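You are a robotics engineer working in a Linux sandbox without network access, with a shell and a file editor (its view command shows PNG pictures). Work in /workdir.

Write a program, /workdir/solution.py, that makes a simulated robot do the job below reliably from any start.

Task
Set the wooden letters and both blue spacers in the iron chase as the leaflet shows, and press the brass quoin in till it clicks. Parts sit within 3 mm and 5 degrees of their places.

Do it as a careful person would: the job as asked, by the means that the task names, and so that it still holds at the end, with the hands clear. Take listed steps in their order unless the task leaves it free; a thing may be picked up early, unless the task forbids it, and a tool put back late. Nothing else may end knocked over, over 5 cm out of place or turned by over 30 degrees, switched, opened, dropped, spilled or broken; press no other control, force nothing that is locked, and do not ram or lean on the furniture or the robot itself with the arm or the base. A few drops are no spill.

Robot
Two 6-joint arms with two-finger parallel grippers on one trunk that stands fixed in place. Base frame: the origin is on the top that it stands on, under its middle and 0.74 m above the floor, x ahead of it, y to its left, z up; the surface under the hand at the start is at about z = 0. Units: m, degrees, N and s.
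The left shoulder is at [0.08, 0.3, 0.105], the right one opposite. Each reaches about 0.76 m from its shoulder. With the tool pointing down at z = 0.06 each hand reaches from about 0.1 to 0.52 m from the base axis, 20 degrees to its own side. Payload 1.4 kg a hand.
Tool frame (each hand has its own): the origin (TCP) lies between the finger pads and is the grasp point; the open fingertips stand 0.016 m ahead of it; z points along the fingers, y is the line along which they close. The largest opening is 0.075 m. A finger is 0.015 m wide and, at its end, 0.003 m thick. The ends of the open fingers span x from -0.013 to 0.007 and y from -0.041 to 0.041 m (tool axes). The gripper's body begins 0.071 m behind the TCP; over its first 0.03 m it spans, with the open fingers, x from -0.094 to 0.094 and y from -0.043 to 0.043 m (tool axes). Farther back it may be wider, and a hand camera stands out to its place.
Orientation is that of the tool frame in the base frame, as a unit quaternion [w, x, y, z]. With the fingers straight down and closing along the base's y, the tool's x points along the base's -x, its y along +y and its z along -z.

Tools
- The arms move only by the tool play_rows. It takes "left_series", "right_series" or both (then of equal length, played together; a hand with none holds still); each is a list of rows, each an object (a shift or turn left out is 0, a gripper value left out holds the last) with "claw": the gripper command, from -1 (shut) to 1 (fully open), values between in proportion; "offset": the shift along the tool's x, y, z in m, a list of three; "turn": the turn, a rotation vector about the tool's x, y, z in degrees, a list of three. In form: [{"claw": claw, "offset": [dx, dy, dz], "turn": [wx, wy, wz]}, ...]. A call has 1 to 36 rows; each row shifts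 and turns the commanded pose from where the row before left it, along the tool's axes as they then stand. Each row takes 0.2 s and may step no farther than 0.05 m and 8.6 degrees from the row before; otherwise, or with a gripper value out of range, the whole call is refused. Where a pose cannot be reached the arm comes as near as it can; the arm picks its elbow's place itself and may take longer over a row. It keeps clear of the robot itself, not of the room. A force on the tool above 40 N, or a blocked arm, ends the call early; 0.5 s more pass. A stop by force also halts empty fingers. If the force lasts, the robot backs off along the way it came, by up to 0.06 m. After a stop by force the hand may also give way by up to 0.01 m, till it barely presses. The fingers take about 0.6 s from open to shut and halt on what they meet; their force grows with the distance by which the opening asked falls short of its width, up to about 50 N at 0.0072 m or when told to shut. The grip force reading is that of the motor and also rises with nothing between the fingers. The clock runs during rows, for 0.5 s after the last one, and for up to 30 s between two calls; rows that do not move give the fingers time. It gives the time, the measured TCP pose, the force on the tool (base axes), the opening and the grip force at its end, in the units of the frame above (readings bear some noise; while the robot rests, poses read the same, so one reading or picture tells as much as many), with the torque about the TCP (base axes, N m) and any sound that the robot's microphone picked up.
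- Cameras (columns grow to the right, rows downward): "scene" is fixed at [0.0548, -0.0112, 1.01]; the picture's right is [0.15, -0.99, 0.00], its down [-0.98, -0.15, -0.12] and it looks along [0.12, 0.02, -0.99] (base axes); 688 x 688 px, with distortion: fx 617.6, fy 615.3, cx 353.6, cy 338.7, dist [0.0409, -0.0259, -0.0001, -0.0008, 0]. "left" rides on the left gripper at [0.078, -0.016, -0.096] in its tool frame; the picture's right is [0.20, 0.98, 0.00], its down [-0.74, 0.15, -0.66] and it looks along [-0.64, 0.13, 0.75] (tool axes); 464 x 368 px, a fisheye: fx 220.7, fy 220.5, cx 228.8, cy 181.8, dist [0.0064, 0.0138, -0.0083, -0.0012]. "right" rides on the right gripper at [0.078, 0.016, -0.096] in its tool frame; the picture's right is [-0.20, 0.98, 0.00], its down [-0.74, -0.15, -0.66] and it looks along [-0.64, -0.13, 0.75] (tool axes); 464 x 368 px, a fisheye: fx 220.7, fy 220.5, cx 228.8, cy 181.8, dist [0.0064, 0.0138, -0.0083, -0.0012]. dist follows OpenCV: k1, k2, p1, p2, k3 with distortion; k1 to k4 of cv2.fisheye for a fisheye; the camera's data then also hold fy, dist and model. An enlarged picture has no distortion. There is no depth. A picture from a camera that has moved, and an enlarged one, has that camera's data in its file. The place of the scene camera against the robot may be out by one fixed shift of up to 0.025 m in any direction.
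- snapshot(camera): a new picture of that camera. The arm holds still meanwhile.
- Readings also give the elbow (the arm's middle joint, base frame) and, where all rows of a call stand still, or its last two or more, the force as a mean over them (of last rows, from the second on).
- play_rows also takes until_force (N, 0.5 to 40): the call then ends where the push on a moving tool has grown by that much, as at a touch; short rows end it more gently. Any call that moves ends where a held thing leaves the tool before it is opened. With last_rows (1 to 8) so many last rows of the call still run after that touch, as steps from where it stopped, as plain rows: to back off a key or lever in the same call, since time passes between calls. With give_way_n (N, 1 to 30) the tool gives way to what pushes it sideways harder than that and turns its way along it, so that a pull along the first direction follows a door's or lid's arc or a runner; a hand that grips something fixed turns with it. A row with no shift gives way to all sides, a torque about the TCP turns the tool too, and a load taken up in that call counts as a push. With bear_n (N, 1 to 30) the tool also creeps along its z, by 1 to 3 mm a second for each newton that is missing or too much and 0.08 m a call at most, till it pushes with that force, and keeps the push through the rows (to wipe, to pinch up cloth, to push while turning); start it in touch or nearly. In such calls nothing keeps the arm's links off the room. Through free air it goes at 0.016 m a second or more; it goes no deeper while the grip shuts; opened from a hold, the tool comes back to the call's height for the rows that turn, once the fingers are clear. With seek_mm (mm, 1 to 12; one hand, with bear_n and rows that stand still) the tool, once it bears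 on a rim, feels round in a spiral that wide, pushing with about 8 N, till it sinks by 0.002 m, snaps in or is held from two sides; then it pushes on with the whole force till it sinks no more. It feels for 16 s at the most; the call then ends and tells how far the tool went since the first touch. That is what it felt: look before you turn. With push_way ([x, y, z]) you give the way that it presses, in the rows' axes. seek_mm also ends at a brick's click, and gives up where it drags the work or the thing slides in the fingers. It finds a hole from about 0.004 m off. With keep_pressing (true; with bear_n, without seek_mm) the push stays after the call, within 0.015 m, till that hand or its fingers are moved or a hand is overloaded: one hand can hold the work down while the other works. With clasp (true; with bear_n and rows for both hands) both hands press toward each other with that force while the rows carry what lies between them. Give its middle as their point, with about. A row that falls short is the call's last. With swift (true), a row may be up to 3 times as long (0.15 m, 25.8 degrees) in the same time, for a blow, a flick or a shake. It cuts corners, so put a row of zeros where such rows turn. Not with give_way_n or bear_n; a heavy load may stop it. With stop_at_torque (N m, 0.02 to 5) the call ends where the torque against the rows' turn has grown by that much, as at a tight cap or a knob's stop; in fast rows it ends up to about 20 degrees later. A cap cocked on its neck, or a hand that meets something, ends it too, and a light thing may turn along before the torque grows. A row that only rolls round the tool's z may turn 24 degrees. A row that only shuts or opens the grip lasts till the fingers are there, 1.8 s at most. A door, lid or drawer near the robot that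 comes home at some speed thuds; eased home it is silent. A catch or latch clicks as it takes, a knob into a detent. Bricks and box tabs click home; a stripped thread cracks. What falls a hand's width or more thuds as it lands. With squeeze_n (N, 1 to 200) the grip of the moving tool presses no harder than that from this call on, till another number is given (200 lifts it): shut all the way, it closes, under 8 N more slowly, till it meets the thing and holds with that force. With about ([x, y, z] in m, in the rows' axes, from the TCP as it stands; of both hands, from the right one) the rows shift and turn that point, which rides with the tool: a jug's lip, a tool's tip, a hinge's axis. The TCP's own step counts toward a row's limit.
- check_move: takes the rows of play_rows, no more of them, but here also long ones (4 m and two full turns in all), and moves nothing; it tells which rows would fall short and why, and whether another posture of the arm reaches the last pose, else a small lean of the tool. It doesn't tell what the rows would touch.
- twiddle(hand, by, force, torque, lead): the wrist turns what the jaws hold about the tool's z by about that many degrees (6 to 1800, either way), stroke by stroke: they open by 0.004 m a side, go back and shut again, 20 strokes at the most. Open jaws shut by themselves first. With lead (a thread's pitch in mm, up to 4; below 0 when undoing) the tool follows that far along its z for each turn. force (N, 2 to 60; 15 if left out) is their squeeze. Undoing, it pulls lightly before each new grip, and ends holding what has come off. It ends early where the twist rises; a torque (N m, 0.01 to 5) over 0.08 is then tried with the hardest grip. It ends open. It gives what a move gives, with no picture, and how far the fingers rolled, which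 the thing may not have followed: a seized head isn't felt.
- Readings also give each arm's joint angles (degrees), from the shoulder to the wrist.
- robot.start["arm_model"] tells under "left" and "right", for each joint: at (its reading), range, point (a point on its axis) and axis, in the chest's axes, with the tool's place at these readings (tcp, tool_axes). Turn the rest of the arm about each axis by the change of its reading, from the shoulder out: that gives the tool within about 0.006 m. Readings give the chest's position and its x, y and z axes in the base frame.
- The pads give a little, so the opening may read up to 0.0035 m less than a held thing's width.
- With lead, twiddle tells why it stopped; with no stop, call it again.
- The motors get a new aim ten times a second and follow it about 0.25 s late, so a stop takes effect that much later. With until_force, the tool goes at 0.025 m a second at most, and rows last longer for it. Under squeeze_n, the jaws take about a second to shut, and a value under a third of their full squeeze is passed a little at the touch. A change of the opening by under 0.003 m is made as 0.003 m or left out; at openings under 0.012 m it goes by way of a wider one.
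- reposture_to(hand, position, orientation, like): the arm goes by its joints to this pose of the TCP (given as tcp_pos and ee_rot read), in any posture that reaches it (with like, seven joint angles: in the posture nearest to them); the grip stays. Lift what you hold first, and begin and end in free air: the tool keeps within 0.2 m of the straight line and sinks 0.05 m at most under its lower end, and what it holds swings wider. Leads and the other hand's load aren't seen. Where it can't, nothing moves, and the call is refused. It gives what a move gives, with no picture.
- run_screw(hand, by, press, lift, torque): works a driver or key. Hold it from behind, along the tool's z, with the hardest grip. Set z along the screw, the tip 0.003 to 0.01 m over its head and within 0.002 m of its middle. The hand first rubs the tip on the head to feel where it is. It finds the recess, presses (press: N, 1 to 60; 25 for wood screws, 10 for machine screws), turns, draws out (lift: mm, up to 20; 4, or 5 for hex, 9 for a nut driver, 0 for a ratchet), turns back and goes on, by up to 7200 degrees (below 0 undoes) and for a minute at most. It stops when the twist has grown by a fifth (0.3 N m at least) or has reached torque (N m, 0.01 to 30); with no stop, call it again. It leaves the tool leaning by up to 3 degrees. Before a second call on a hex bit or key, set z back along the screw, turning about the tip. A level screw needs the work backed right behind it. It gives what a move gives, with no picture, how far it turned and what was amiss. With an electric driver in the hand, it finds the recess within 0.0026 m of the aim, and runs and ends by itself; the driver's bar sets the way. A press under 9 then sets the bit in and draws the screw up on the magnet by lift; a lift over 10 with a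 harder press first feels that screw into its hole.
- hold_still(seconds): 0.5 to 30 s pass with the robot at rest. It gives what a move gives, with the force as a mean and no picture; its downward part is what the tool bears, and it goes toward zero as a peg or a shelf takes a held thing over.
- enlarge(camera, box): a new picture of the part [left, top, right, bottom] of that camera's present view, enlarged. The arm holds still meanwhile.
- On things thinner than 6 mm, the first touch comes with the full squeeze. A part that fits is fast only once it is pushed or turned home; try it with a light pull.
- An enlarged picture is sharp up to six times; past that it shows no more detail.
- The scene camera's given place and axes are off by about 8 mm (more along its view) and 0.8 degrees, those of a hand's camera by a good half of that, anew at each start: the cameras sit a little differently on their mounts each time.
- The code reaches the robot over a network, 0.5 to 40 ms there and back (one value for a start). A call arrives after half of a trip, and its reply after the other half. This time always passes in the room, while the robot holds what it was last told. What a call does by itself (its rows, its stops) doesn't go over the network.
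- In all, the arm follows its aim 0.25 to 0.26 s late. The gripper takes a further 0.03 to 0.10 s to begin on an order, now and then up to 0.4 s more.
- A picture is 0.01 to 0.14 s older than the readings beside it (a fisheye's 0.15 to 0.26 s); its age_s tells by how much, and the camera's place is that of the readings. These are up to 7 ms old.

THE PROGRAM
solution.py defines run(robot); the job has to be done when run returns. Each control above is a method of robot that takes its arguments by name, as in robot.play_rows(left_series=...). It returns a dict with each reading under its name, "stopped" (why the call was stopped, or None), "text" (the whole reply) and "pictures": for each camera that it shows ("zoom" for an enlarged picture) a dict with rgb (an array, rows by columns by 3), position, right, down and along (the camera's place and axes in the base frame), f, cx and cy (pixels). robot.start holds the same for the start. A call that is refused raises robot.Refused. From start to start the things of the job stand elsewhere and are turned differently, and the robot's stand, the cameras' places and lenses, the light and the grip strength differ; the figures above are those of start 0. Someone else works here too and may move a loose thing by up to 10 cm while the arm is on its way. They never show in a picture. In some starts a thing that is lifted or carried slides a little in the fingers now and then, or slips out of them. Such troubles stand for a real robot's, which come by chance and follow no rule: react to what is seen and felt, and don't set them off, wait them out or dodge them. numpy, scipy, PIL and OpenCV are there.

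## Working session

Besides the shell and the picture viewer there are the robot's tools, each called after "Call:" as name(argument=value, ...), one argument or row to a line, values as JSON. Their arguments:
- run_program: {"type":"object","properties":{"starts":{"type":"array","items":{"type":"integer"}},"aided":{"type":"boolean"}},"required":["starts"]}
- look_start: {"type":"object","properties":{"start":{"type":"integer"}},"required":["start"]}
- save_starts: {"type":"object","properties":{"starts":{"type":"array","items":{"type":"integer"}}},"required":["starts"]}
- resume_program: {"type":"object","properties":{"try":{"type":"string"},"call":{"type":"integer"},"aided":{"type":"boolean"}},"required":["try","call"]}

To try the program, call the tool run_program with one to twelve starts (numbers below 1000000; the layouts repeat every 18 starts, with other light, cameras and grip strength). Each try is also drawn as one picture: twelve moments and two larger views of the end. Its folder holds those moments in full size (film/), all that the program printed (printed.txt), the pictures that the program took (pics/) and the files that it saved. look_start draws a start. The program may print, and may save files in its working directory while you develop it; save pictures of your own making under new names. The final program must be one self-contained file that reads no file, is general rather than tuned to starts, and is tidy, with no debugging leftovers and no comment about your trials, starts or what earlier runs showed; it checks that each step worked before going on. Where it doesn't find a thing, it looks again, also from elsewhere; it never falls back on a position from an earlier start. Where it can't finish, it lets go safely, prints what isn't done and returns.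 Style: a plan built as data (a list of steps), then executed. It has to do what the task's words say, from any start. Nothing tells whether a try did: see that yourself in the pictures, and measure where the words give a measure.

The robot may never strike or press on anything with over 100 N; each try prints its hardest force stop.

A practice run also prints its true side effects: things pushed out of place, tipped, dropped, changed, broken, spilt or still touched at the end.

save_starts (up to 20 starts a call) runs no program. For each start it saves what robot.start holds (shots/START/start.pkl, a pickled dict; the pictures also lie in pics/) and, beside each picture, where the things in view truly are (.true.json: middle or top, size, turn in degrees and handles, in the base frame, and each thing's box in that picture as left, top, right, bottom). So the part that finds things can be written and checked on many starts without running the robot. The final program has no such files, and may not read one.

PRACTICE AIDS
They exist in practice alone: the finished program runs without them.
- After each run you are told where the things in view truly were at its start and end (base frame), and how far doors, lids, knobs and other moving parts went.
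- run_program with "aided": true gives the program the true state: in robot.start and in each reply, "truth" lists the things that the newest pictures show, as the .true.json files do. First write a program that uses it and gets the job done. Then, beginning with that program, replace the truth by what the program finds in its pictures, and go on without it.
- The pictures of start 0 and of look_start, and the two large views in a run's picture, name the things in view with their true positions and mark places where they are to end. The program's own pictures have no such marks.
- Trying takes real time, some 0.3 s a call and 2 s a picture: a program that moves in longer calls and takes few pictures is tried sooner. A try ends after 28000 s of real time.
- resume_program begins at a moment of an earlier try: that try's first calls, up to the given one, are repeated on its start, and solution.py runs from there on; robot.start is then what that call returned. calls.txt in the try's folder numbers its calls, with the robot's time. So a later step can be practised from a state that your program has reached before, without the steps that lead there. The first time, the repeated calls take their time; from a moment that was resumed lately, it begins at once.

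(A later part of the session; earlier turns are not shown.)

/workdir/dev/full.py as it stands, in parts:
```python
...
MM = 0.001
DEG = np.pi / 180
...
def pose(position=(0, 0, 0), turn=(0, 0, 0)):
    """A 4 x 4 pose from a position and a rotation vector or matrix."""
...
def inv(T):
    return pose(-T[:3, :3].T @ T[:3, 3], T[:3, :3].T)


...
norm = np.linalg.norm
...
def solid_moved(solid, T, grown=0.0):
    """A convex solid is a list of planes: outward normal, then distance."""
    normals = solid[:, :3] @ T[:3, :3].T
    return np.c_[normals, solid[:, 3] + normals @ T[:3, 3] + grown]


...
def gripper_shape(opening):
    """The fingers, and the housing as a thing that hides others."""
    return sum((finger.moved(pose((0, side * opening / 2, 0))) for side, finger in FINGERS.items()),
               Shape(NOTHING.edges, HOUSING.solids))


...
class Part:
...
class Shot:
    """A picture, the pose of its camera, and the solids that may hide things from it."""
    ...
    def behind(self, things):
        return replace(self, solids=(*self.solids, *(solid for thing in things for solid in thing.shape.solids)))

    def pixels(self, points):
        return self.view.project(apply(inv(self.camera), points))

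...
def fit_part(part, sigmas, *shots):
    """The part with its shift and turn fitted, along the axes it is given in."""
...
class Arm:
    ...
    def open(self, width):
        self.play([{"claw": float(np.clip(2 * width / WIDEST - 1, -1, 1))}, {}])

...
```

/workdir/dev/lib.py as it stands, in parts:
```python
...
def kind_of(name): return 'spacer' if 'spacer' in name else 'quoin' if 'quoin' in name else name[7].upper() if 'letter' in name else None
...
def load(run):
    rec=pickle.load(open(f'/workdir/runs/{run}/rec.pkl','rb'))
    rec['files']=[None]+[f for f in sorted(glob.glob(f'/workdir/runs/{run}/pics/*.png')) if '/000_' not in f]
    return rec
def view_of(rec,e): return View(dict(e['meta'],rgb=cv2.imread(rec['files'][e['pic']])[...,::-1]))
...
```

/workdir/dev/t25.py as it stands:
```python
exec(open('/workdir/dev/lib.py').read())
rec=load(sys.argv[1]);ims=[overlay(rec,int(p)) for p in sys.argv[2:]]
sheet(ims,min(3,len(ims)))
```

```bash
cd /workdir && cat > dev/t60.py <<'EOF'
exec(open('/workdir/dev/lib.py').read())
import os
out=[]
for run in sys.argv[2:]:
    run=os.path.basename(run.rstrip('/'))
    try: rec=load(run)
    except Exception as e: continue
    if len(rec['files'])-1!=max(e['pic'] for e in rec['looks']+rec['zooms']): print('skip',run);continue
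    for e in rec['looks']:
        if not e['held'] or e['opening']<5*MM: continue
        view=view_of(rec,e);held=Part(*e['held']);things=[Part(*t) for t in e['things']]
        fingers=[solid_moved(s,np.eye(4),0.5*MM) for s in gripper_shape(e['opening']).solids]
        shot=Shot(view,e['mount'],fingers).behind([Part(t.kind,inv(e['tool'])@t.pose) for t in things])
        fits=[fit_part(held,[0,0,4*MM,0,0,0],shot)]
        if fits[0].match<0.5 or norm(fits[0].centre-held.centre)>5*MM:
            facing=held.pose[2,2]<-0.85
            sig=np.array([facing*MM,0,1.5*MM,0,facing*2*DEG,0])
            fits+=[fit_part(held,sig*k,shot) for k in (2,6)]
        tr=[x for x in e['truth'] if kind_of(x['name'])==held.kind]
        def err(p):
            P=Part(held.kind,e['tool']@p.pose)
            if not tr:return None
            x=min(tr,key=lambda x:norm(P.middle-e['shift']-x['centre']))
            return round(float(norm(P.middle-e['shift']-x['centre'])*1000),1),round(float(np.arccos(min(1,abs(P.pose[2,2])))/DEG-x['tilt']))
        out.append(dict(run=run,pic=e['pic'],kind=held.kind,err=err(held),fits=[(round(float(f.match),2),round(float(norm(shot.pixels(f.corners)-shot.pixels(held.corners),axis=1).mean()),1),err(f)) for f in fits]))
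pickle.dump(out,open(sys.argv[1],'wb'))
EOF
python3 dev/t60.py /tmp/h1.pkl runs/039_* runs/034_* runs/036_* runs/033_* runs/032_* 2>&1 | tail -4 &
python3 dev/t60.py /tmp/h2.pkl runs/040_* runs/035_* runs/037_* runs/038_* runs/031_* 2>&1 | tail -4; wait
python3 - <<'EOF'
import pickle,numpy as np
R=pickle.load(open('/tmp/h1.pkl','rb'))+pickle.load(open('/tmp/h2.pkl','rb'))
print(len(R))
n=0
for r in R:
    b=max(r['fits'],key=lambda f:f[0])
    if b[1]>2.8 or b[0]<0.4:
        n+=1
        if n<70:print(r['run'],r['pic'],r['kind'],r['err'],r['fits'])
print(n)
EOF
```

```text
2579
039_start101 66 L (2.3, -1) [(0.79, 3.3, (3.2, -1))]
039_start102 102 I (1.5, 0) [(0.44, 1.1, (1.1, 0)), (0.51, 2.0, (1.4, 2)), (0.52, 4.7, (4.2, 17))]
039_start102 103 I (4.5, -17) [(0.27, 1.9, (4.3, -17)), (0.29, 1.7, (4.5, -14)), (0.33, 1.8, (4.0, -13))]
039_start110 88 spacer (1.2, 0) [(0.02, 0.4, (1.0, 0)), (0.02, 0.4, (1.1, 0)), (0.02, 2.1, (2.0, 0))]
039_start110 89 spacer (1.3, 1) [(0.0, 0.0, (1.3, 1)), (0.0, 0.0, (1.3, 1)), (0.11, 61.3, (37.6, 6))]
039_start110 90 spacer (1.3, -1) [(0.0, 0.0, (1.3, -1)), (0.0, 0.0, (1.3, -1)), (0.0, 0.0, (1.3, -1))]
039_start110 91 spacer (0.6, 0) [(0.0, 0.0, (0.6, 0)), (0.0, 0.0, (0.6, 0)), (0.0, 0.0, (0.6, 0))]
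039_start110 92 spacer (1.3, 0) [(0.0, 0.0, (1.3, 0)), (0.0, 0.0, (1.3, 0)), (0.07, 28.1, (17.0, 2))]
039_start110 93 spacer (1.6, 0) [(0.0, 0.0, (1.6, 0)), (0.0, 0.0, (1.6, 0)), (0.0, 0.0, (1.6, 0))]
039_start110 114 E (1.1, 1) [(0.04, 0.6, (0.9, 1)), (0.04, 0.6, (0.9, 1)), (0.05, 28.4, (18.4, 12))]
039_start110 115 E (1.3, 0) [(0.03, 3.6, (2.5, 0)), (0.02, 2.3, (1.3, 0)), (0.03, 4.0, (2.2, 0))]
039_start110 116 E (1.6, 0) [(0.0, 0.0, (1.6, 0)), (0.0, 0.0, (1.6, 0)), (0.0, 0.0, (1.6, 0))]
039_start110 117 E (1.5, 0) [(0.0, 0.0, (1.5, 0)), (0.0, 0.0, (1.5, 0)), (0.0, 0.0, (1.5, 0))]
039_start110 118 E (1.5, 0) [(0.0, 0.0, (1.5, 0)), (0.0, 0.0, (1.5, 0)), (0.0, 0.0, (1.5, 0))]
039_start110 119 E (1.5, -1) [(0.0, 0.0, (1.5, -1)), (0.27, 23.3, (16.2, 3)), (0.35, 23.7, (15.6, 6))]
039_start110 120 E (1.5, 0) [(0.0, 0.0, (1.5, 0)), (0.0, 0.0, (1.5, 0)), (0.0, 0.0, (1.5, 0))]
039_start110 121 E (1.3, 0) [(0.18, 21.8, (25.1, 0)), (0.31, 23.5, (16.6, 1)), (0.0, 0.0, (1.3, 0))]
039_start110 122 E (1.4, 0) [(0.0, 0.0, (1.4, 0)), (0.0, 0.0, (1.4, 0)), (0.0, 0.0, (1.4, 0))]
039_start110 123 E (1.3, 0) [(0.04, 1.2, (1.0, 0)), (0.04, 1.9, (1.2, 0)), (0.14, 30.2, (20.8, 3))]
039_start110 169 L (3.8, 0) [(0.18, 11.0, (13.8, 0)), (0.16, 12.3, (9.7, 1)), (0.24, 10.6, (9.1, 21))]
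039_start110 170 L (1.0, 0) [(0.07, 7.2, (8.3, 0)), (0.09, 8.1, (5.5, 1)), (0.11, 8.3, (3.3, 19))]
039_start110 171 L (0.3, -10) [(0.06, 3.5, (3.6, -10)), (0.07, 3.8, (2.7, -9)), (0.07, 9.9, (6.1, -8))]
039_start110 172 L (1.1, -11) [(0.0, 5.2, (4.8, -11)), (0.01, 0.7, (1.4, -11)), (0.03, 8.9, (5.7, -10))]
039_start110 237 L (1.6, 0) [(0.03, 3.4, (3.0, 0)), (0.03, 3.6, (2.0, 1)), (0.08, 23.8, (17.1, 4))]
039_start110 238 L (1.3, 0) [(0.06, 10.0, (11.5, 0)), (0.14, 11.1, (8.4, 0)), (0.12, 10.0, (7.9, 10))]
039_start110 239 L (1.2, 0) [(0.04, 8.2, (6.6, 0)), (0.02, 4.3, (1.8, 0)), (0.04, 9.6, (5.3, 0))]
039_start110 240 L (0.8, 0) [(0.0, 0.0, (0.8, 0)), (0.0, 0.0, (0.8, 0)), (0.0, 0.0, (0.8, 0))]
039_start110 241 L (1.7, 0) [(0.0, 0.0, (1.7, 0)), (0.0, 0.0, (1.7, 0)), (0.0, 0.0, (1.7, 0))]
039_start110 242 L (1.0, 0) [(0.16, 10.4, (11.4, 0)), (0.1, 10.6, (7.7, 0)), (0.17, 11.6, (8.9, 0))]
039_start110 264 I (0.8, 0) [(0.01, 3.1, (3.4, 0)), (0.01, 3.3, (2.2, 0)), (0.02, 8.5, (5.4, -1))]
039_start110 265 I (1.1, 0) [(0.0, 0.0, (1.1, 0)), (0.0, 0.0, (1.1, 0)), (0.0, 0.0, (1.1, 0))]
039_start110 266 I (0.8, 0) [(0.0, 0.0, (0.8, 0)), (0.0, 0.0, (0.8, 0)), (0.0, 0.0, (0.8, 0))]
039_start110 267 I (1.3, 0) [(0.01, 0.6, (1.5, 0)), (0.01, 0.3, (1.4, 0)), (0.05, 16.7, (11.3, 3))]
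039_start110 290 I (1.2, 1) [(0.11, 11.1, (11.7, 1)), (0.11, 11.5, (7.8, 1)), (0.2, 14.6, (9.2, 8))]
039_start110 291 I (1.8, -2) [(0.11, 11.2, (13.0, -2)), (0.1, 11.5, (8.7, 0)), (0.15, 12.9, (8.9, -1))]
039_start110 292 I (1.7, -1) [(0.11, 11.1, (12.9, -1)), (0.11, 10.1, (7.8, 1)), (0.18, 14.7, (9.6, 0))]
039_start110 293 I (1.4, -1) [(0.1, 11.2, (12.8, -1)), (0.09, 10.1, (7.7, 2)), (0.12, 12.0, (8.5, 0))]
039_start110 294 I (1.8, 1) [(0.14, 11.2, (13.2, 1)), (0.09, 10.3, (8.2, 4)), (0.14, 12.8, (8.9, 1))]
039_start110 295 I (1.5, 1) [(0.1, 10.8, (12.2, 1)), (0.08, 10.0, (7.6, 4)), (0.12, 13.1, (9.7, 2))]
039_start110 296 I (1.7, 0) [(0.0, 0.0, (1.7, 0)), (0.0, 0.0, (1.7, 0)), (0.08, 18.2, (13.4, 4))]
039_start110 297 I (1.1, 1) [(0.1, 9.6, (10.8, 1)), (0.11, 9.8, (7.3, 2)), (0.13, 12.1, (7.6, 3))]
039_start110 298 I (1.8, 0) [(0.1, 11.0, (12.9, 0)), (0.06, 9.8, (8.0, 2)), (0.11, 12.5, (8.7, 2))]
039_start110 299 I (1.4, -1) [(0.05, 0.2, (1.3, -1)), (0.05, 0.3, (1.1, 0)), (0.08, 24.9, (17.5, 3))]
039_start110 300 I (1.2, -1) [(0.06, 9.6, (7.7, -1)), (0.04, 9.6, (5.4, 1)), (0.16, 39.2, (23.6, 4))]
039_start110 301 I (1.3, 1) [(0.0, 0.0, (1.3, 1)), (0.0, 0.0, (1.3, 1)), (0.05, 55.9, (33.4, 5))]
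039_start110 302 I (1.3, 1) [(0.01, 5.8, (4.4, 1)), (0.01, 6.8, (3.9, 2)), (0.04, 10.0, (5.8, 2))]
039_start110 303 I (1.9, 1) [(0.0, 0.0, (1.9, 1)), (0.0, 0.0, (1.9, 1)), (0.0, 0.0, (1.9, 1))]
039_start110 304 I (1.9, 0) [(0.0, 0.2, (1.7, 0)), (0.0, 1.0, (1.4, 0)), (0.0, 0.0, (1.9, 0))]
039_start110 305 I (1.3, -1) [(0.08, 8.9, (7.1, -1)), (0.08, 8.2, (4.6, 1)), (0.13, 13.4, (9.2, 10))]
039_start110 306 I (1.6, 1) [(0.18, 6.5, (4.5, 1)), (0.14, 6.1, (2.6, 1)), (0.17, 7.1, (4.8, 1))]
039_start110 307 I (1.0, 0) [(0.12, 3.0, (2.0, 0)), (0.12, 2.9, (1.6, 0)), (0.12, 3.6, (3.8, 0))]
039_start110 308 I (1.3, 0) [(0.13, 12.7, (10.3, 0)), (0.14, 12.7, (7.6, 1)), (0.11, 13.7, (8.2, -1))]
039_start110 309 I (1.3, 0) [(0.12, 8.2, (6.3, 0)), (0.15, 8.1, (4.5, 0)), (0.13, 9.4, (5.2, 1))]
039_start110 310 I (1.3, 0) [(0.17, 6.2, (4.6, 0)), (0.19, 6.5, (3.5, 0)), (0.14, 6.9, (3.8, 5))]
039_start110 311 I (1.2, -1) [(0.04, 0.2, (1.0, -1)), (0.04, 0.2, (1.1, -1)), (0.07, 22.6, (15.4, 4))]
039_start110 339 G (3.0, 0) [(0.04, 8.9, (10.2, 0)), (0.02, 7.8, (4.5, 2)), (0.07, 23.8, (15.2, 13))]
039_start110 340 G (1.5, 0) [(0.05, 5.8, (7.1, 0)), (0.04, 6.3, (5.5, 0)), (0.06, 37.5, (21.1, 9))]
039_start110 341 G (2.1, 0) [(0.01, 10.3, (12.5, 0)), (0.02, 2.7, (2.9, 0)), (0.07, 14.7, (13.7, 6))]
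039_start110 342 G (1.8, 0) [(0.11, 2.9, (4.6, 0)), (0.11, 7.2, (6.4, 2)), (0.2, 12.5, (8.9, 4))]
039_start110 343 G (2.1, 0) [(0.02, 0.4, (1.8, 0)), (0.05, 4.6, (4.6, 0)), (0.07, 15.2, (12.5, 0))]
039_start110 344 G (1.7, 0) [(0.04, 0.6, (2.3, 0)), (0.05, 0.5, (3.0, -1)), (0.04, 8.0, (11.9, 8))]
039_start110 345 G (2.1, -1) [(0.04, 4.6, (6.6, -1)), (0.02, 3.8, (4.4, -1)), (0.0, 0.0, (2.1, -1))]
039_start110 346 G (2.1, 1) [(0.0, 0.7, (1.5, 1)), (0.0, 0.6, (1.8, 1)), (0.0, 0.7, (1.7, 1))]
039_start110 347 G (2.1, 1) [(0.06, 9.4, (11.6, 1)), (0.02, 6.3, (5.6, 4)), (0.13, 24.0, (16.7, 13))]
039_start110 348 G (2.2, 1) [(0.07, 5.7, (7.8, 1)), (0.04, 6.4, (6.2, 1)), (0.07, 28.0, (16.9, 0))]
039_start110 349 G (2.0, 0) [(0.0, 0.0, (2.0, 0)), (0.0, 0.0, (2.0, 0)), (0.0, 0.0, (2.0, 0))]
039_start110 350 G (2.0, 0) [(0.0, 0.0, (2.0, 0)), (0.0, 0.0, (2.0, 0)), (0.0, 0.0, (2.0, 0))]
039_start110 371 A (1.9, 0) [(0.0, 0.0, (1.9, 0)), (0.0, 0.0, (1.9, 0)), (0.0, 10.2, (7.7, 1))]
039_start110 372 A (1.8, 0) [(0.02, 10.7, (9.3, 0)), (0.04, 11.9, (6.5, 0)), (0.12, 51.9, (29.9, 16))]
238
```

```bash
cd /workdir && python3 - <<'EOF'
import pickle,numpy as np
R=[r for r in pickle.load(open('/tmp/h1.pkl','rb'))+pickle.load(open('/tmp/h2.pkl','rb')) if r['run']!='039_start110']
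print(len(R))
n=0
for r in R:
    b=max(r['fits'],key=lambda f:f[0])
    if b[1]>2.8 or b[0]<0.42:
        n+=1
        if n<60:print(r['run'],r['pic'],r['kind'],r['err'],r['fits'])
print(n)
EOF
ls runs/039_start110/pics | tail -3; grep -c TROUBLE runs/039_start110/dbg.txt; tail -1 runs/039_start110/dbg.txt
```

```text
2473
039_start101 66 L (2.3, -1) [(0.79, 3.3, (3.2, -1))]
039_start102 102 I (1.5, 0) [(0.44, 1.1, (1.1, 0)), (0.51, 2.0, (1.4, 2)), (0.52, 4.7, (4.2, 17))]
039_start102 103 I (4.5, -17) [(0.27, 1.9, (4.3, -17)), (0.29, 1.7, (4.5, -14)), (0.33, 1.8, (4.0, -13))]
039_start79 271 F (0.9, -1) [(0.45, 0.2, (1.0, -1)), (0.56, 0.7, (2.5, 0)), (0.77, 7.3, (4.7, 4))]
039_start79 272 F (3.3, -7) [(0.42, 4.5, (3.6, -7)), (0.42, 4.5, (3.6, -7)), (0.43, 4.5, (3.6, -7))]
039_start79 275 F (3.3, -8) [(0.38, 0.2, (3.2, -8)), (0.38, 0.2, (3.3, -8)), (0.38, 0.2, (3.3, -8))]
039_start79 276 F (3.6, -8) [(0.37, 0.2, (3.5, -8)), (0.37, 0.2, (3.5, -8)), (0.37, 0.2, (3.5, -8))]
039_start79 277 F (3.5, -8) [(0.38, 0.1, (3.4, -8)), (0.39, 0.1, (3.4, -8)), (0.38, 0.1, (3.4, -8))]
039_start79 278 F (3.1, -8) [(0.38, 0.2, (3.1, -8)), (0.38, 0.2, (3.1, -8)), (0.38, 0.2, (3.1, -8))]
039_start79 279 F (4.0, -6) [(0.38, 0.2, (3.9, -6)), (0.39, 0.1, (3.9, -6)), (0.38, 0.2, (3.9, -6))]
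039_start83 54 spacer (0.6, 1) [(0.03, 1.8, (2.4, 1)), (0.06, 1.8, (1.6, 1)), (0.04, 2.6, (2.0, 1))]
039_start83 55 spacer (1.5, -2) [(0.0, 0.0, (1.5, -2)), (0.0, 0.0, (1.5, -2)), (0.04, 18.4, (12.7, -1))]
039_start83 56 spacer (1.6, -2) [(0.0, 0.0, (1.6, -2)), (0.0, 0.0, (1.6, -2)), (0.21, 31.0, (21.9, 3))]
039_start83 57 spacer (1.6, -2) [(0.04, 2.7, (3.3, -2)), (0.04, 2.9, (2.5, -2)), (0.08, 22.8, (15.8, -1))]
039_start83 58 spacer (1.8, -2) [(0.02, 4.6, (4.8, -2)), (0.02, 4.6, (3.0, -2)), (0.08, 10.7, (7.0, -2))]
039_start83 59 spacer (1.2, -2) [(0.0, 0.0, (1.2, -2)), (0.0, 0.0, (1.2, -2)), (0.0, 0.0, (1.2, -2))]
039_start83 74 E (1.2, 1) [(0.04, 3.2, (4.4, 1)), (0.03, 2.8, (2.8, 1)), (0.03, 4.5, (3.4, 4))]
039_start83 75 E (1.1, -1) [(0.0, 0.0, (1.1, -1)), (0.0, 0.0, (1.1, -1)), (0.0, 0.0, (1.1, -1))]
039_start83 76 E (2.0, -1) [(0.0, 0.0, (2.0, -1)), (0.0, 0.0, (2.0, -1)), (0.0, 0.0, (2.0, -1))]
039_start83 77 E (2.9, 0) [(0.0, 0.0, (2.9, 0)), (0.0, 0.0, (2.9, 0)), (0.0, 0.0, (2.9, 0))]
039_start83 78 E (2.0, -1) [(0.0, 0.1, (1.9, -1)), (0.0, 0.0, (2.0, -1)), (0.15, 55.6, (43.8, 3))]
039_start83 79 E (1.8, -1) [(0.02, 2.4, (2.8, -1)), (0.03, 2.3, (2.3, 0)), (0.01, 3.7, (3.0, -1))]
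039_start83 80 E (2.2, -1) [(0.07, 8.9, (8.7, -1)), (0.07, 7.7, (5.4, 1)), (0.11, 38.4, (25.7, 5))]
039_start83 81 E (2.2, -1) [(0.01, 1.4, (2.5, -1)), (0.01, 1.9, (2.4, -1)), (0.04, 18.0, (13.0, 1))]
039_start83 82 E (2.2, -1) [(0.0, 0.0, (2.2, -1)), (0.0, 0.0, (2.2, -1)), (0.0, 0.0, (2.2, -1))]
039_start83 83 E (2.1, 0) [(0.0, 0.0, (2.1, 0)), (0.0, 0.0, (2.1, 0)), (0.0, 0.0, (2.1, 0))]
039_start83 84 E (2.1, -1) [(0.03, 1.7, (3.0, -1)), (0.05, 1.9, (2.8, -1)), (0.04, 2.0, (2.8, -1))]
039_start83 101 L (0.8, 1) [(0.0, 0.0, (0.8, 1)), (0.0, 0.0, (0.8, 1)), (0.0, 0.0, (0.8, 1))]
039_start83 102 L (2.5, 0) [(0.0, 0.0, (2.5, 0)), (0.0, 0.0, (2.5, 0)), (0.0, 0.0, (2.5, 0))]
039_start83 103 L (1.4, -1) [(0.0, 0.0, (1.4, -1)), (0.0, 0.0, (1.4, -1)), (0.0, 0.0, (1.4, -1))]
039_start83 104 L (0.9, 0) [(0.0, 0.0, (0.9, 0)), (0.0, 0.0, (0.9, 0)), (0.16, 55.0, (44.2, 0))]
039_start83 120 L (1.0, 0) [(0.0, 0.0, (1.0, 0)), (0.0, 0.0, (1.0, 0)), (0.0, 0.0, (1.0, 0))]
039_start83 121 L (1.8, 0) [(0.0, 0.0, (1.8, 0)), (0.0, 0.0, (1.8, 0)), (0.0, 0.0, (1.8, 0))]
039_start83 122 L (1.3, 0) [(0.0, 0.0, (1.3, 0)), (0.0, 0.0, (1.3, 0)), (0.0, 0.0, (1.3, 0))]
039_start83 123 L (1.6, 0) [(0.0, 0.0, (1.6, 0)), (0.0, 0.0, (1.6, 0)), (0.0, 0.0, (1.6, 0))]
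039_start83 124 L (1.4, 0) [(0.0, 0.0, (1.4, 0)), (0.0, 0.0, (1.4, 0)), (0.0, 0.0, (1.4, 0))]
039_start83 125 L (1.9, -1) [(0.06, 27.8, (23.0, -1)), (0.0, 0.6, (2.1, -1)), (0.06, 28.7, (19.6, 4))]
039_start83 126 L (1.8, 0) [(0.02, 1.7, (2.0, 0)), (0.02, 1.7, (1.8, 0)), (0.04, 2.1, (1.9, 1))]
039_start83 127 L (1.8, 0) [(0.07, 11.9, (10.7, 0)), (0.11, 8.6, (5.8, 1)), (0.1, 10.2, (6.7, 12))]
039_start83 142 I (3.5, 0) [(0.03, 3.8, (5.4, 0)), (0.03, 3.9, (3.7, 0)), (0.03, 6.2, (4.7, 0))]
039_start83 143 I (2.1, 0) [(0.0, 0.0, (2.1, 0)), (0.0, 0.0, (2.1, 0)), (0.05, 37.6, (26.6, 2))]
039_start83 144 I (1.5, 0) [(0.0, 0.0, (1.5, 0)), (0.0, 0.0, (1.5, 0)), (0.0, 0.0, (1.5, 0))]
039_start83 145 I (2.0, 0) [(0.0, 0.0, (2.0, 0)), (0.0, 0.0, (2.0, 0)), (0.0, 0.0, (2.0, 0))]
039_start83 146 I (1.5, 0) [(0.0, 0.0, (1.5, 0)), (0.0, 0.0, (1.5, 0)), (0.0, 0.0, (1.5, 0))]
039_start83 147 I (1.6, 0) [(0.0, 0.1, (1.6, 0)), (0.0, 0.1, (1.6, 0)), (0.12, 38.4, (24.9, 8))]
039_start83 148 I (1.6, 0) [(0.02, 3.6, (3.6, 0)), (0.02, 3.4, (2.5, 0)), (0.03, 7.2, (4.8, 0))]
039_start83 149 I (1.6, 0) [(0.06, 1.2, (2.3, 0)), (0.07, 1.3, (2.0, 1)), (0.09, 20.2, (13.0, 0))]
039_start83 150 I (1.6, 0) [(0.04, 3.6, (4.4, 0)), (0.04, 3.5, (3.2, 0)), (0.04, 3.6, (3.3, 1))]
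039_start83 151 I (1.5, 0) [(0.0, 0.0, (1.5, 0)), (0.0, 0.0, (1.5, 0)), (0.0, 0.0, (1.5, 0))]
039_start83 167 G (2.5, 0) [(0.02, 2.1, (3.3, 0)), (0.02, 2.2, (2.4, 0)), (0.02, 2.4, (2.4, 0))]
039_start83 168 G (2.6, 1) [(0.0, 0.0, (2.6, 1)), (0.0, 0.0, (2.6, 1)), (0.0, 0.0, (2.6, 1))]
039_start83 169 G (2.4, 1) [(0.0, 0.0, (2.4, 1)), (0.0, 0.0, (2.4, 1)), (0.0, 0.0, (2.4, 1))]
039_start83 170 G (2.2, 0) [(0.0, 0.0, (2.2, 0)), (0.0, 0.0, (2.2, 0)), (0.0, 0.0, (2.2, 0))]
039_start83 171 G (2.3, 0) [(0.0, 0.0, (2.3, 0)), (0.0, 0.0, (2.3, 0)), (0.11, 33.2, (20.2, 19))]
039_start83 172 G (2.9, 0) [(0.02, 0.8, (2.4, 0)), (0.02, 0.9, (2.8, -1)), (0.02, 1.0, (2.8, 0))]
039_start83 173 G (2.9, 0) [(0.09, 8.3, (6.6, 0)), (0.08, 8.7, (5.5, -1)), (0.15, 40.3, (27.1, 9))]
039_start83 174 G (2.7, 0) [(0.01, 2.1, (4.4, 0)), (0.01, 2.2, (3.6, 0)), (0.08, 22.2, (16.6, 0))]
039_start83 175 G (2.8, 0) [(0.0, 0.0, (2.8, 0)), (0.0, 0.0, (2.8, 0)), (0.0, 0.0, (2.8, 0))]
039_start83 176 G (2.6, 0) [(0.04, 0.1, (2.6, 0)), (0.04, 0.1, (2.6, 0)), (0.03, 0.1, (2.6, 0))]
133
985_zoom.png
990_right.json
990_right.png
0
[1613 1918.1 p709] END 1399 335 MB 321
```

```bash
cd /workdir && python3 - <<'EOF'
import pickle,numpy as np
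R=[r for r in pickle.load(open('/tmp/h1.pkl','rb'))+pickle.load(open('/tmp/h2.pkl','rb')) if r['run'] not in('039_start110','039_start83')]
print(len(R))
n=0
for r in R:
    b=max(r['fits'],key=lambda f:f[0])
    if b[1]>2.8 or b[0]<0.42:
        n+=1
        if 10<n<50:print(r['run'],r['pic'],r['kind'],r['err'],r['fits'])
print(n)
EOF
python3 dev/t25.py 039_start79 269 270 271 272 275 279; grep "p27[0-3]\]" runs/039_start79/dbg.txt | cut -c1-200
```

```text
2388
034_start42 198 quoin (4.2, 0) [(0.25, 1.1, (3.9, 0)), (0.25, 1.0, (3.9, 0)), (0.26, 1.1, (3.9, 0))]
034_start46 54 E (0.5, 0) [(0.35, 0.3, (0.6, 0)), (0.34, 0.5, (1.1, 0)), (0.79, 5.2, (2.7, 18))]
034_start46 55 E (2.8, -16) [(0.53, 5.8, (5.7, -16)), (0.55, 5.7, (5.7, -16)), (0.53, 5.8, (5.8, -16))]
034_start47 187 spacer (1.9, 0) [(0.55, 2.9, (3.0, 0))]
033_start27 61 E (9.7, -1) [(0.28, 6.4, (15.0, -1)), (0.24, 6.2, (14.8, -1)), (0.28, 6.5, (15.0, -1))]
033_start27 90 L (4.6, -1) [(0.55, 7.3, (8.5, -1)), (0.75, 7.8, (1.5, 0)), (0.75, 7.8, (1.2, 0))]
033_start27 125 I (1.0, -1) [(0.09, 6.3, (7.2, -1)), (0.06, 5.5, (3.3, -1)), (0.09, 9.4, (9.6, 5))]
033_start29 42 spacer (5.4, 0) [(0.39, 0.7, (4.6, 0)), (0.39, 0.7, (4.6, 0)), (0.39, 0.7, (4.6, 0))]
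033_start29 60 E (3.1, 0) [(0.54, 4.1, (5.1, 0))]
033_start29 112 L (1.5, 0) [(0.16, 0.1, (1.6, 0)), (0.17, 0.0, (1.5, 0)), (0.17, 0.2, (1.6, 0))]
033_start29 130 I (0.9, 0) [(0.08, 5.7, (6.4, 0)), (0.07, 5.4, (6.1, 0)), (0.07, 6.7, (6.8, 0))]
033_start30 63 E (0.9, 0) [(0.28, 0.6, (1.3, 0)), (0.28, 0.6, (1.3, 0)), (0.29, 0.6, (1.3, 0))]
033_start30 82 L (2.3, 0) [(0.11, 2.1, (4.3, 0)), (0.15, 2.6, (4.1, 2)), (0.15, 2.4, (4.0, 3))]
033_start30 114 I (2.6, 1) [(0.16, 3.0, (3.0, 1)), (0.13, 3.3, (2.0, 1)), (0.1, 3.8, (4.6, 11))]
033_start33 61 E (10.9, 1) [(0.27, 1.5, (10.5, 1)), (0.59, 13.1, (4.5, 3)), (0.62, 15.0, (3.3, 0))]
032_start24 67 E (2.2, 0) [(0.14, 6.6, (6.8, 0)), (0.12, 0.7, (1.9, 0)), (0.14, 6.8, (7.0, 0))]
032_start24 95 L (5.9, -1) [(0.69, 4.1, (8.5, -1))]
032_start24 112 L (3.1, -1) [(0.57, 3.5, (5.7, -1))]
032_start25 43 spacer (1.8, 0) [(0.48, 2.9, (2.7, 0)), (0.89, 3.5, (0.4, 1)), (0.88, 3.4, (0.4, 1))]
032_start25 67 E (1.6, 2) [(0.06, 0.8, (1.6, 2)), (0.06, 0.8, (1.6, 2)), (0.06, 0.8, (1.6, 2))]
032_start25 90 L (3.1, 1) [(0.72, 5.0, (7.8, 1)), (0.72, 4.9, (7.8, 1)), (0.72, 5.0, (7.8, 1))]
032_start25 91 L (9.3, 1) [(0.56, 6.5, (2.9, 1)), (0.56, 6.5, (2.9, 1)), (0.56, 6.6, (2.8, 1))]
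032_start25 92 L (1.6, 0) [(0.54, 5.5, (6.5, 0)), (0.52, 5.3, (6.3, 0)), (0.54, 5.6, (6.6, 0))]
032_start25 126 I (2.2, -4) [(0.61, 3.5, (5.6, -4))]
032_start27 42 spacer (4.5, -3) [(0.27, 4.5, (6.7, -3)), (0.94, 5.3, (0.9, -3)), (0.92, 5.4, (0.8, -1))]
032_start27 64 E (5.7, -1) [(0.42, 8.0, (9.2, -1)), (0.77, 8.4, (2.0, -1)), (0.8, 8.4, (2.6, -1))]
032_start27 118 I (0.7, 0) [(0.19, 0.3, (0.9, 0)), (0.24, 2.3, (2.2, 2)), (0.26, 2.2, (3.2, 2))]
032_start28 45 spacer (0.5, -1) [(0.12, 3.4, (4.2, -1)), (0.1, 1.1, (1.6, -1)), (0.11, 3.6, (4.4, -1))]
032_start28 67 E (6.8, -1) [(0.41, 8.6, (8.8, -1)), (0.4, 8.5, (8.8, -1)), (0.43, 8.6, (8.9, -1))]
032_start28 69 E (7.9, -1) [(0.38, 0.2, (8.0, -1)), (0.37, 0.2, (8.0, -1)), (0.38, 0.2, (8.0, -1))]
032_start28 90 E (3.8, -1) [(0.64, 3.1, (3.7, -1))]
032_start28 111 L (2.0, -1) [(0.24, 0.4, (2.2, -1)), (0.22, 0.4, (2.2, -1)), (0.24, 0.5, (2.3, -1))]
032_start28 152 I (1.5, 0) [(0.53, 3.6, (3.2, 0))]
040_start30 104 I (2.4, 0) [(0.46, 0.5, (2.7, 0)), (0.49, 0.9, (2.5, 0)), (0.55, 4.9, (7.9, 16))]
040_start30 105 I (7.8, -14) [(0.23, 3.6, (10.4, -14)), (0.25, 3.3, (8.7, -15)), (0.41, 4.4, (12.9, 1))]
040_start83 183 quoin (1.3, 0) [(0.3, 0.3, (1.3, 0)), (0.56, 2.4, (2.4, 7)), (0.6, 3.6, (3.5, 11))]
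035_start52 156 L (3.6, 0) [(0.34, 0.4, (3.8, 0)), (0.48, 1.4, (2.4, 4)), (0.57, 4.3, (2.1, 11))]
035_start52 297 R (2.2, 0) [(0.4, 1.5, (1.7, 0)), (0.41, 1.4, (2.4, 0)), (0.4, 1.4, (2.4, 0))]
48
[563 677.7 p270]   locate r 0.66 [-0.61 -1.51 -0.89 -0.25  0.14  0.02]
[563 677.7 p270]   held F 1.0 slid [0. 0. 0. 0. 0. 0.] in chase [66.24  1.02 45.86] [ 0.08 -0.58 -0.77] TRUE err [-0.31  0.22  0.26] yaw -1.0 tilt 1
[564 680.0 p270]   go r [241.89  20.71  59.4 ] miss [-1.01 -1.41 -2.43  1.27  0.   -0.16] F [0.1, 1.2, 0.4]
[565 680.0 p271]   locate r 0.66 [ 0.35  0.54  0.4   0.2  -0.11  0.04]
[565 680.0 p271]   held F 0.77 slid [ 4.7   0.    2.19 -0.    7.31 -0.  ] in chase [65.32 -0.6  26.45] [ 0.1  -5.84 -0.12] TRUE err [-0.92 -1.82 -4.21] yaw -0.4 tilt 2
[566 682.4 p271]   go r [241.89  20.11  62.92] miss [ 0.79 -2.07 -0.2  -0.21  0.04  0.02] F [1.1, 3.2, 0.6]
[567 682.4 p272]   locate r 0.59 [ 0.46  0.09  0.34  0.1  -0.14 -0.02]
[567 682.4 p272]   held F 0.43 slid [ 0.    0.   -4.96  0.    0.    0.  ] in chase [66.6   1.29 36.72] [ 0.1  -0.12  0.  ] TRUE err [-1.04 -3.24  1.12] yaw -0.2 tilt 7
[568 684.7 p272]   go r [241.9   22.78  58.73] miss [ 0.62  0.57  3.22  0.5  -0.09 -0.11] F [-0.2, -1.4, 0.7]
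[569 684.7 p273]   locate r 0.62 [-0.85 -0.66 -0.98 -0.17  0.13  0.09]
[569 684.7 p273]   held F 0.43 slid [0. 0. 0. 0. 0. 0.] in chase [61.86 -0.24 34.65] [-0.05  0.33 -0.03] TRUE err [-0.53 -3.58  0.05] yaw -0.3 tilt 8
[570 687.1 p273]   go r [241.9   22.78  44.73] miss [-0.07 -0.1   0.79  0.03  0.22 -0.04] F [0.8, 0.1, 1.3]
```

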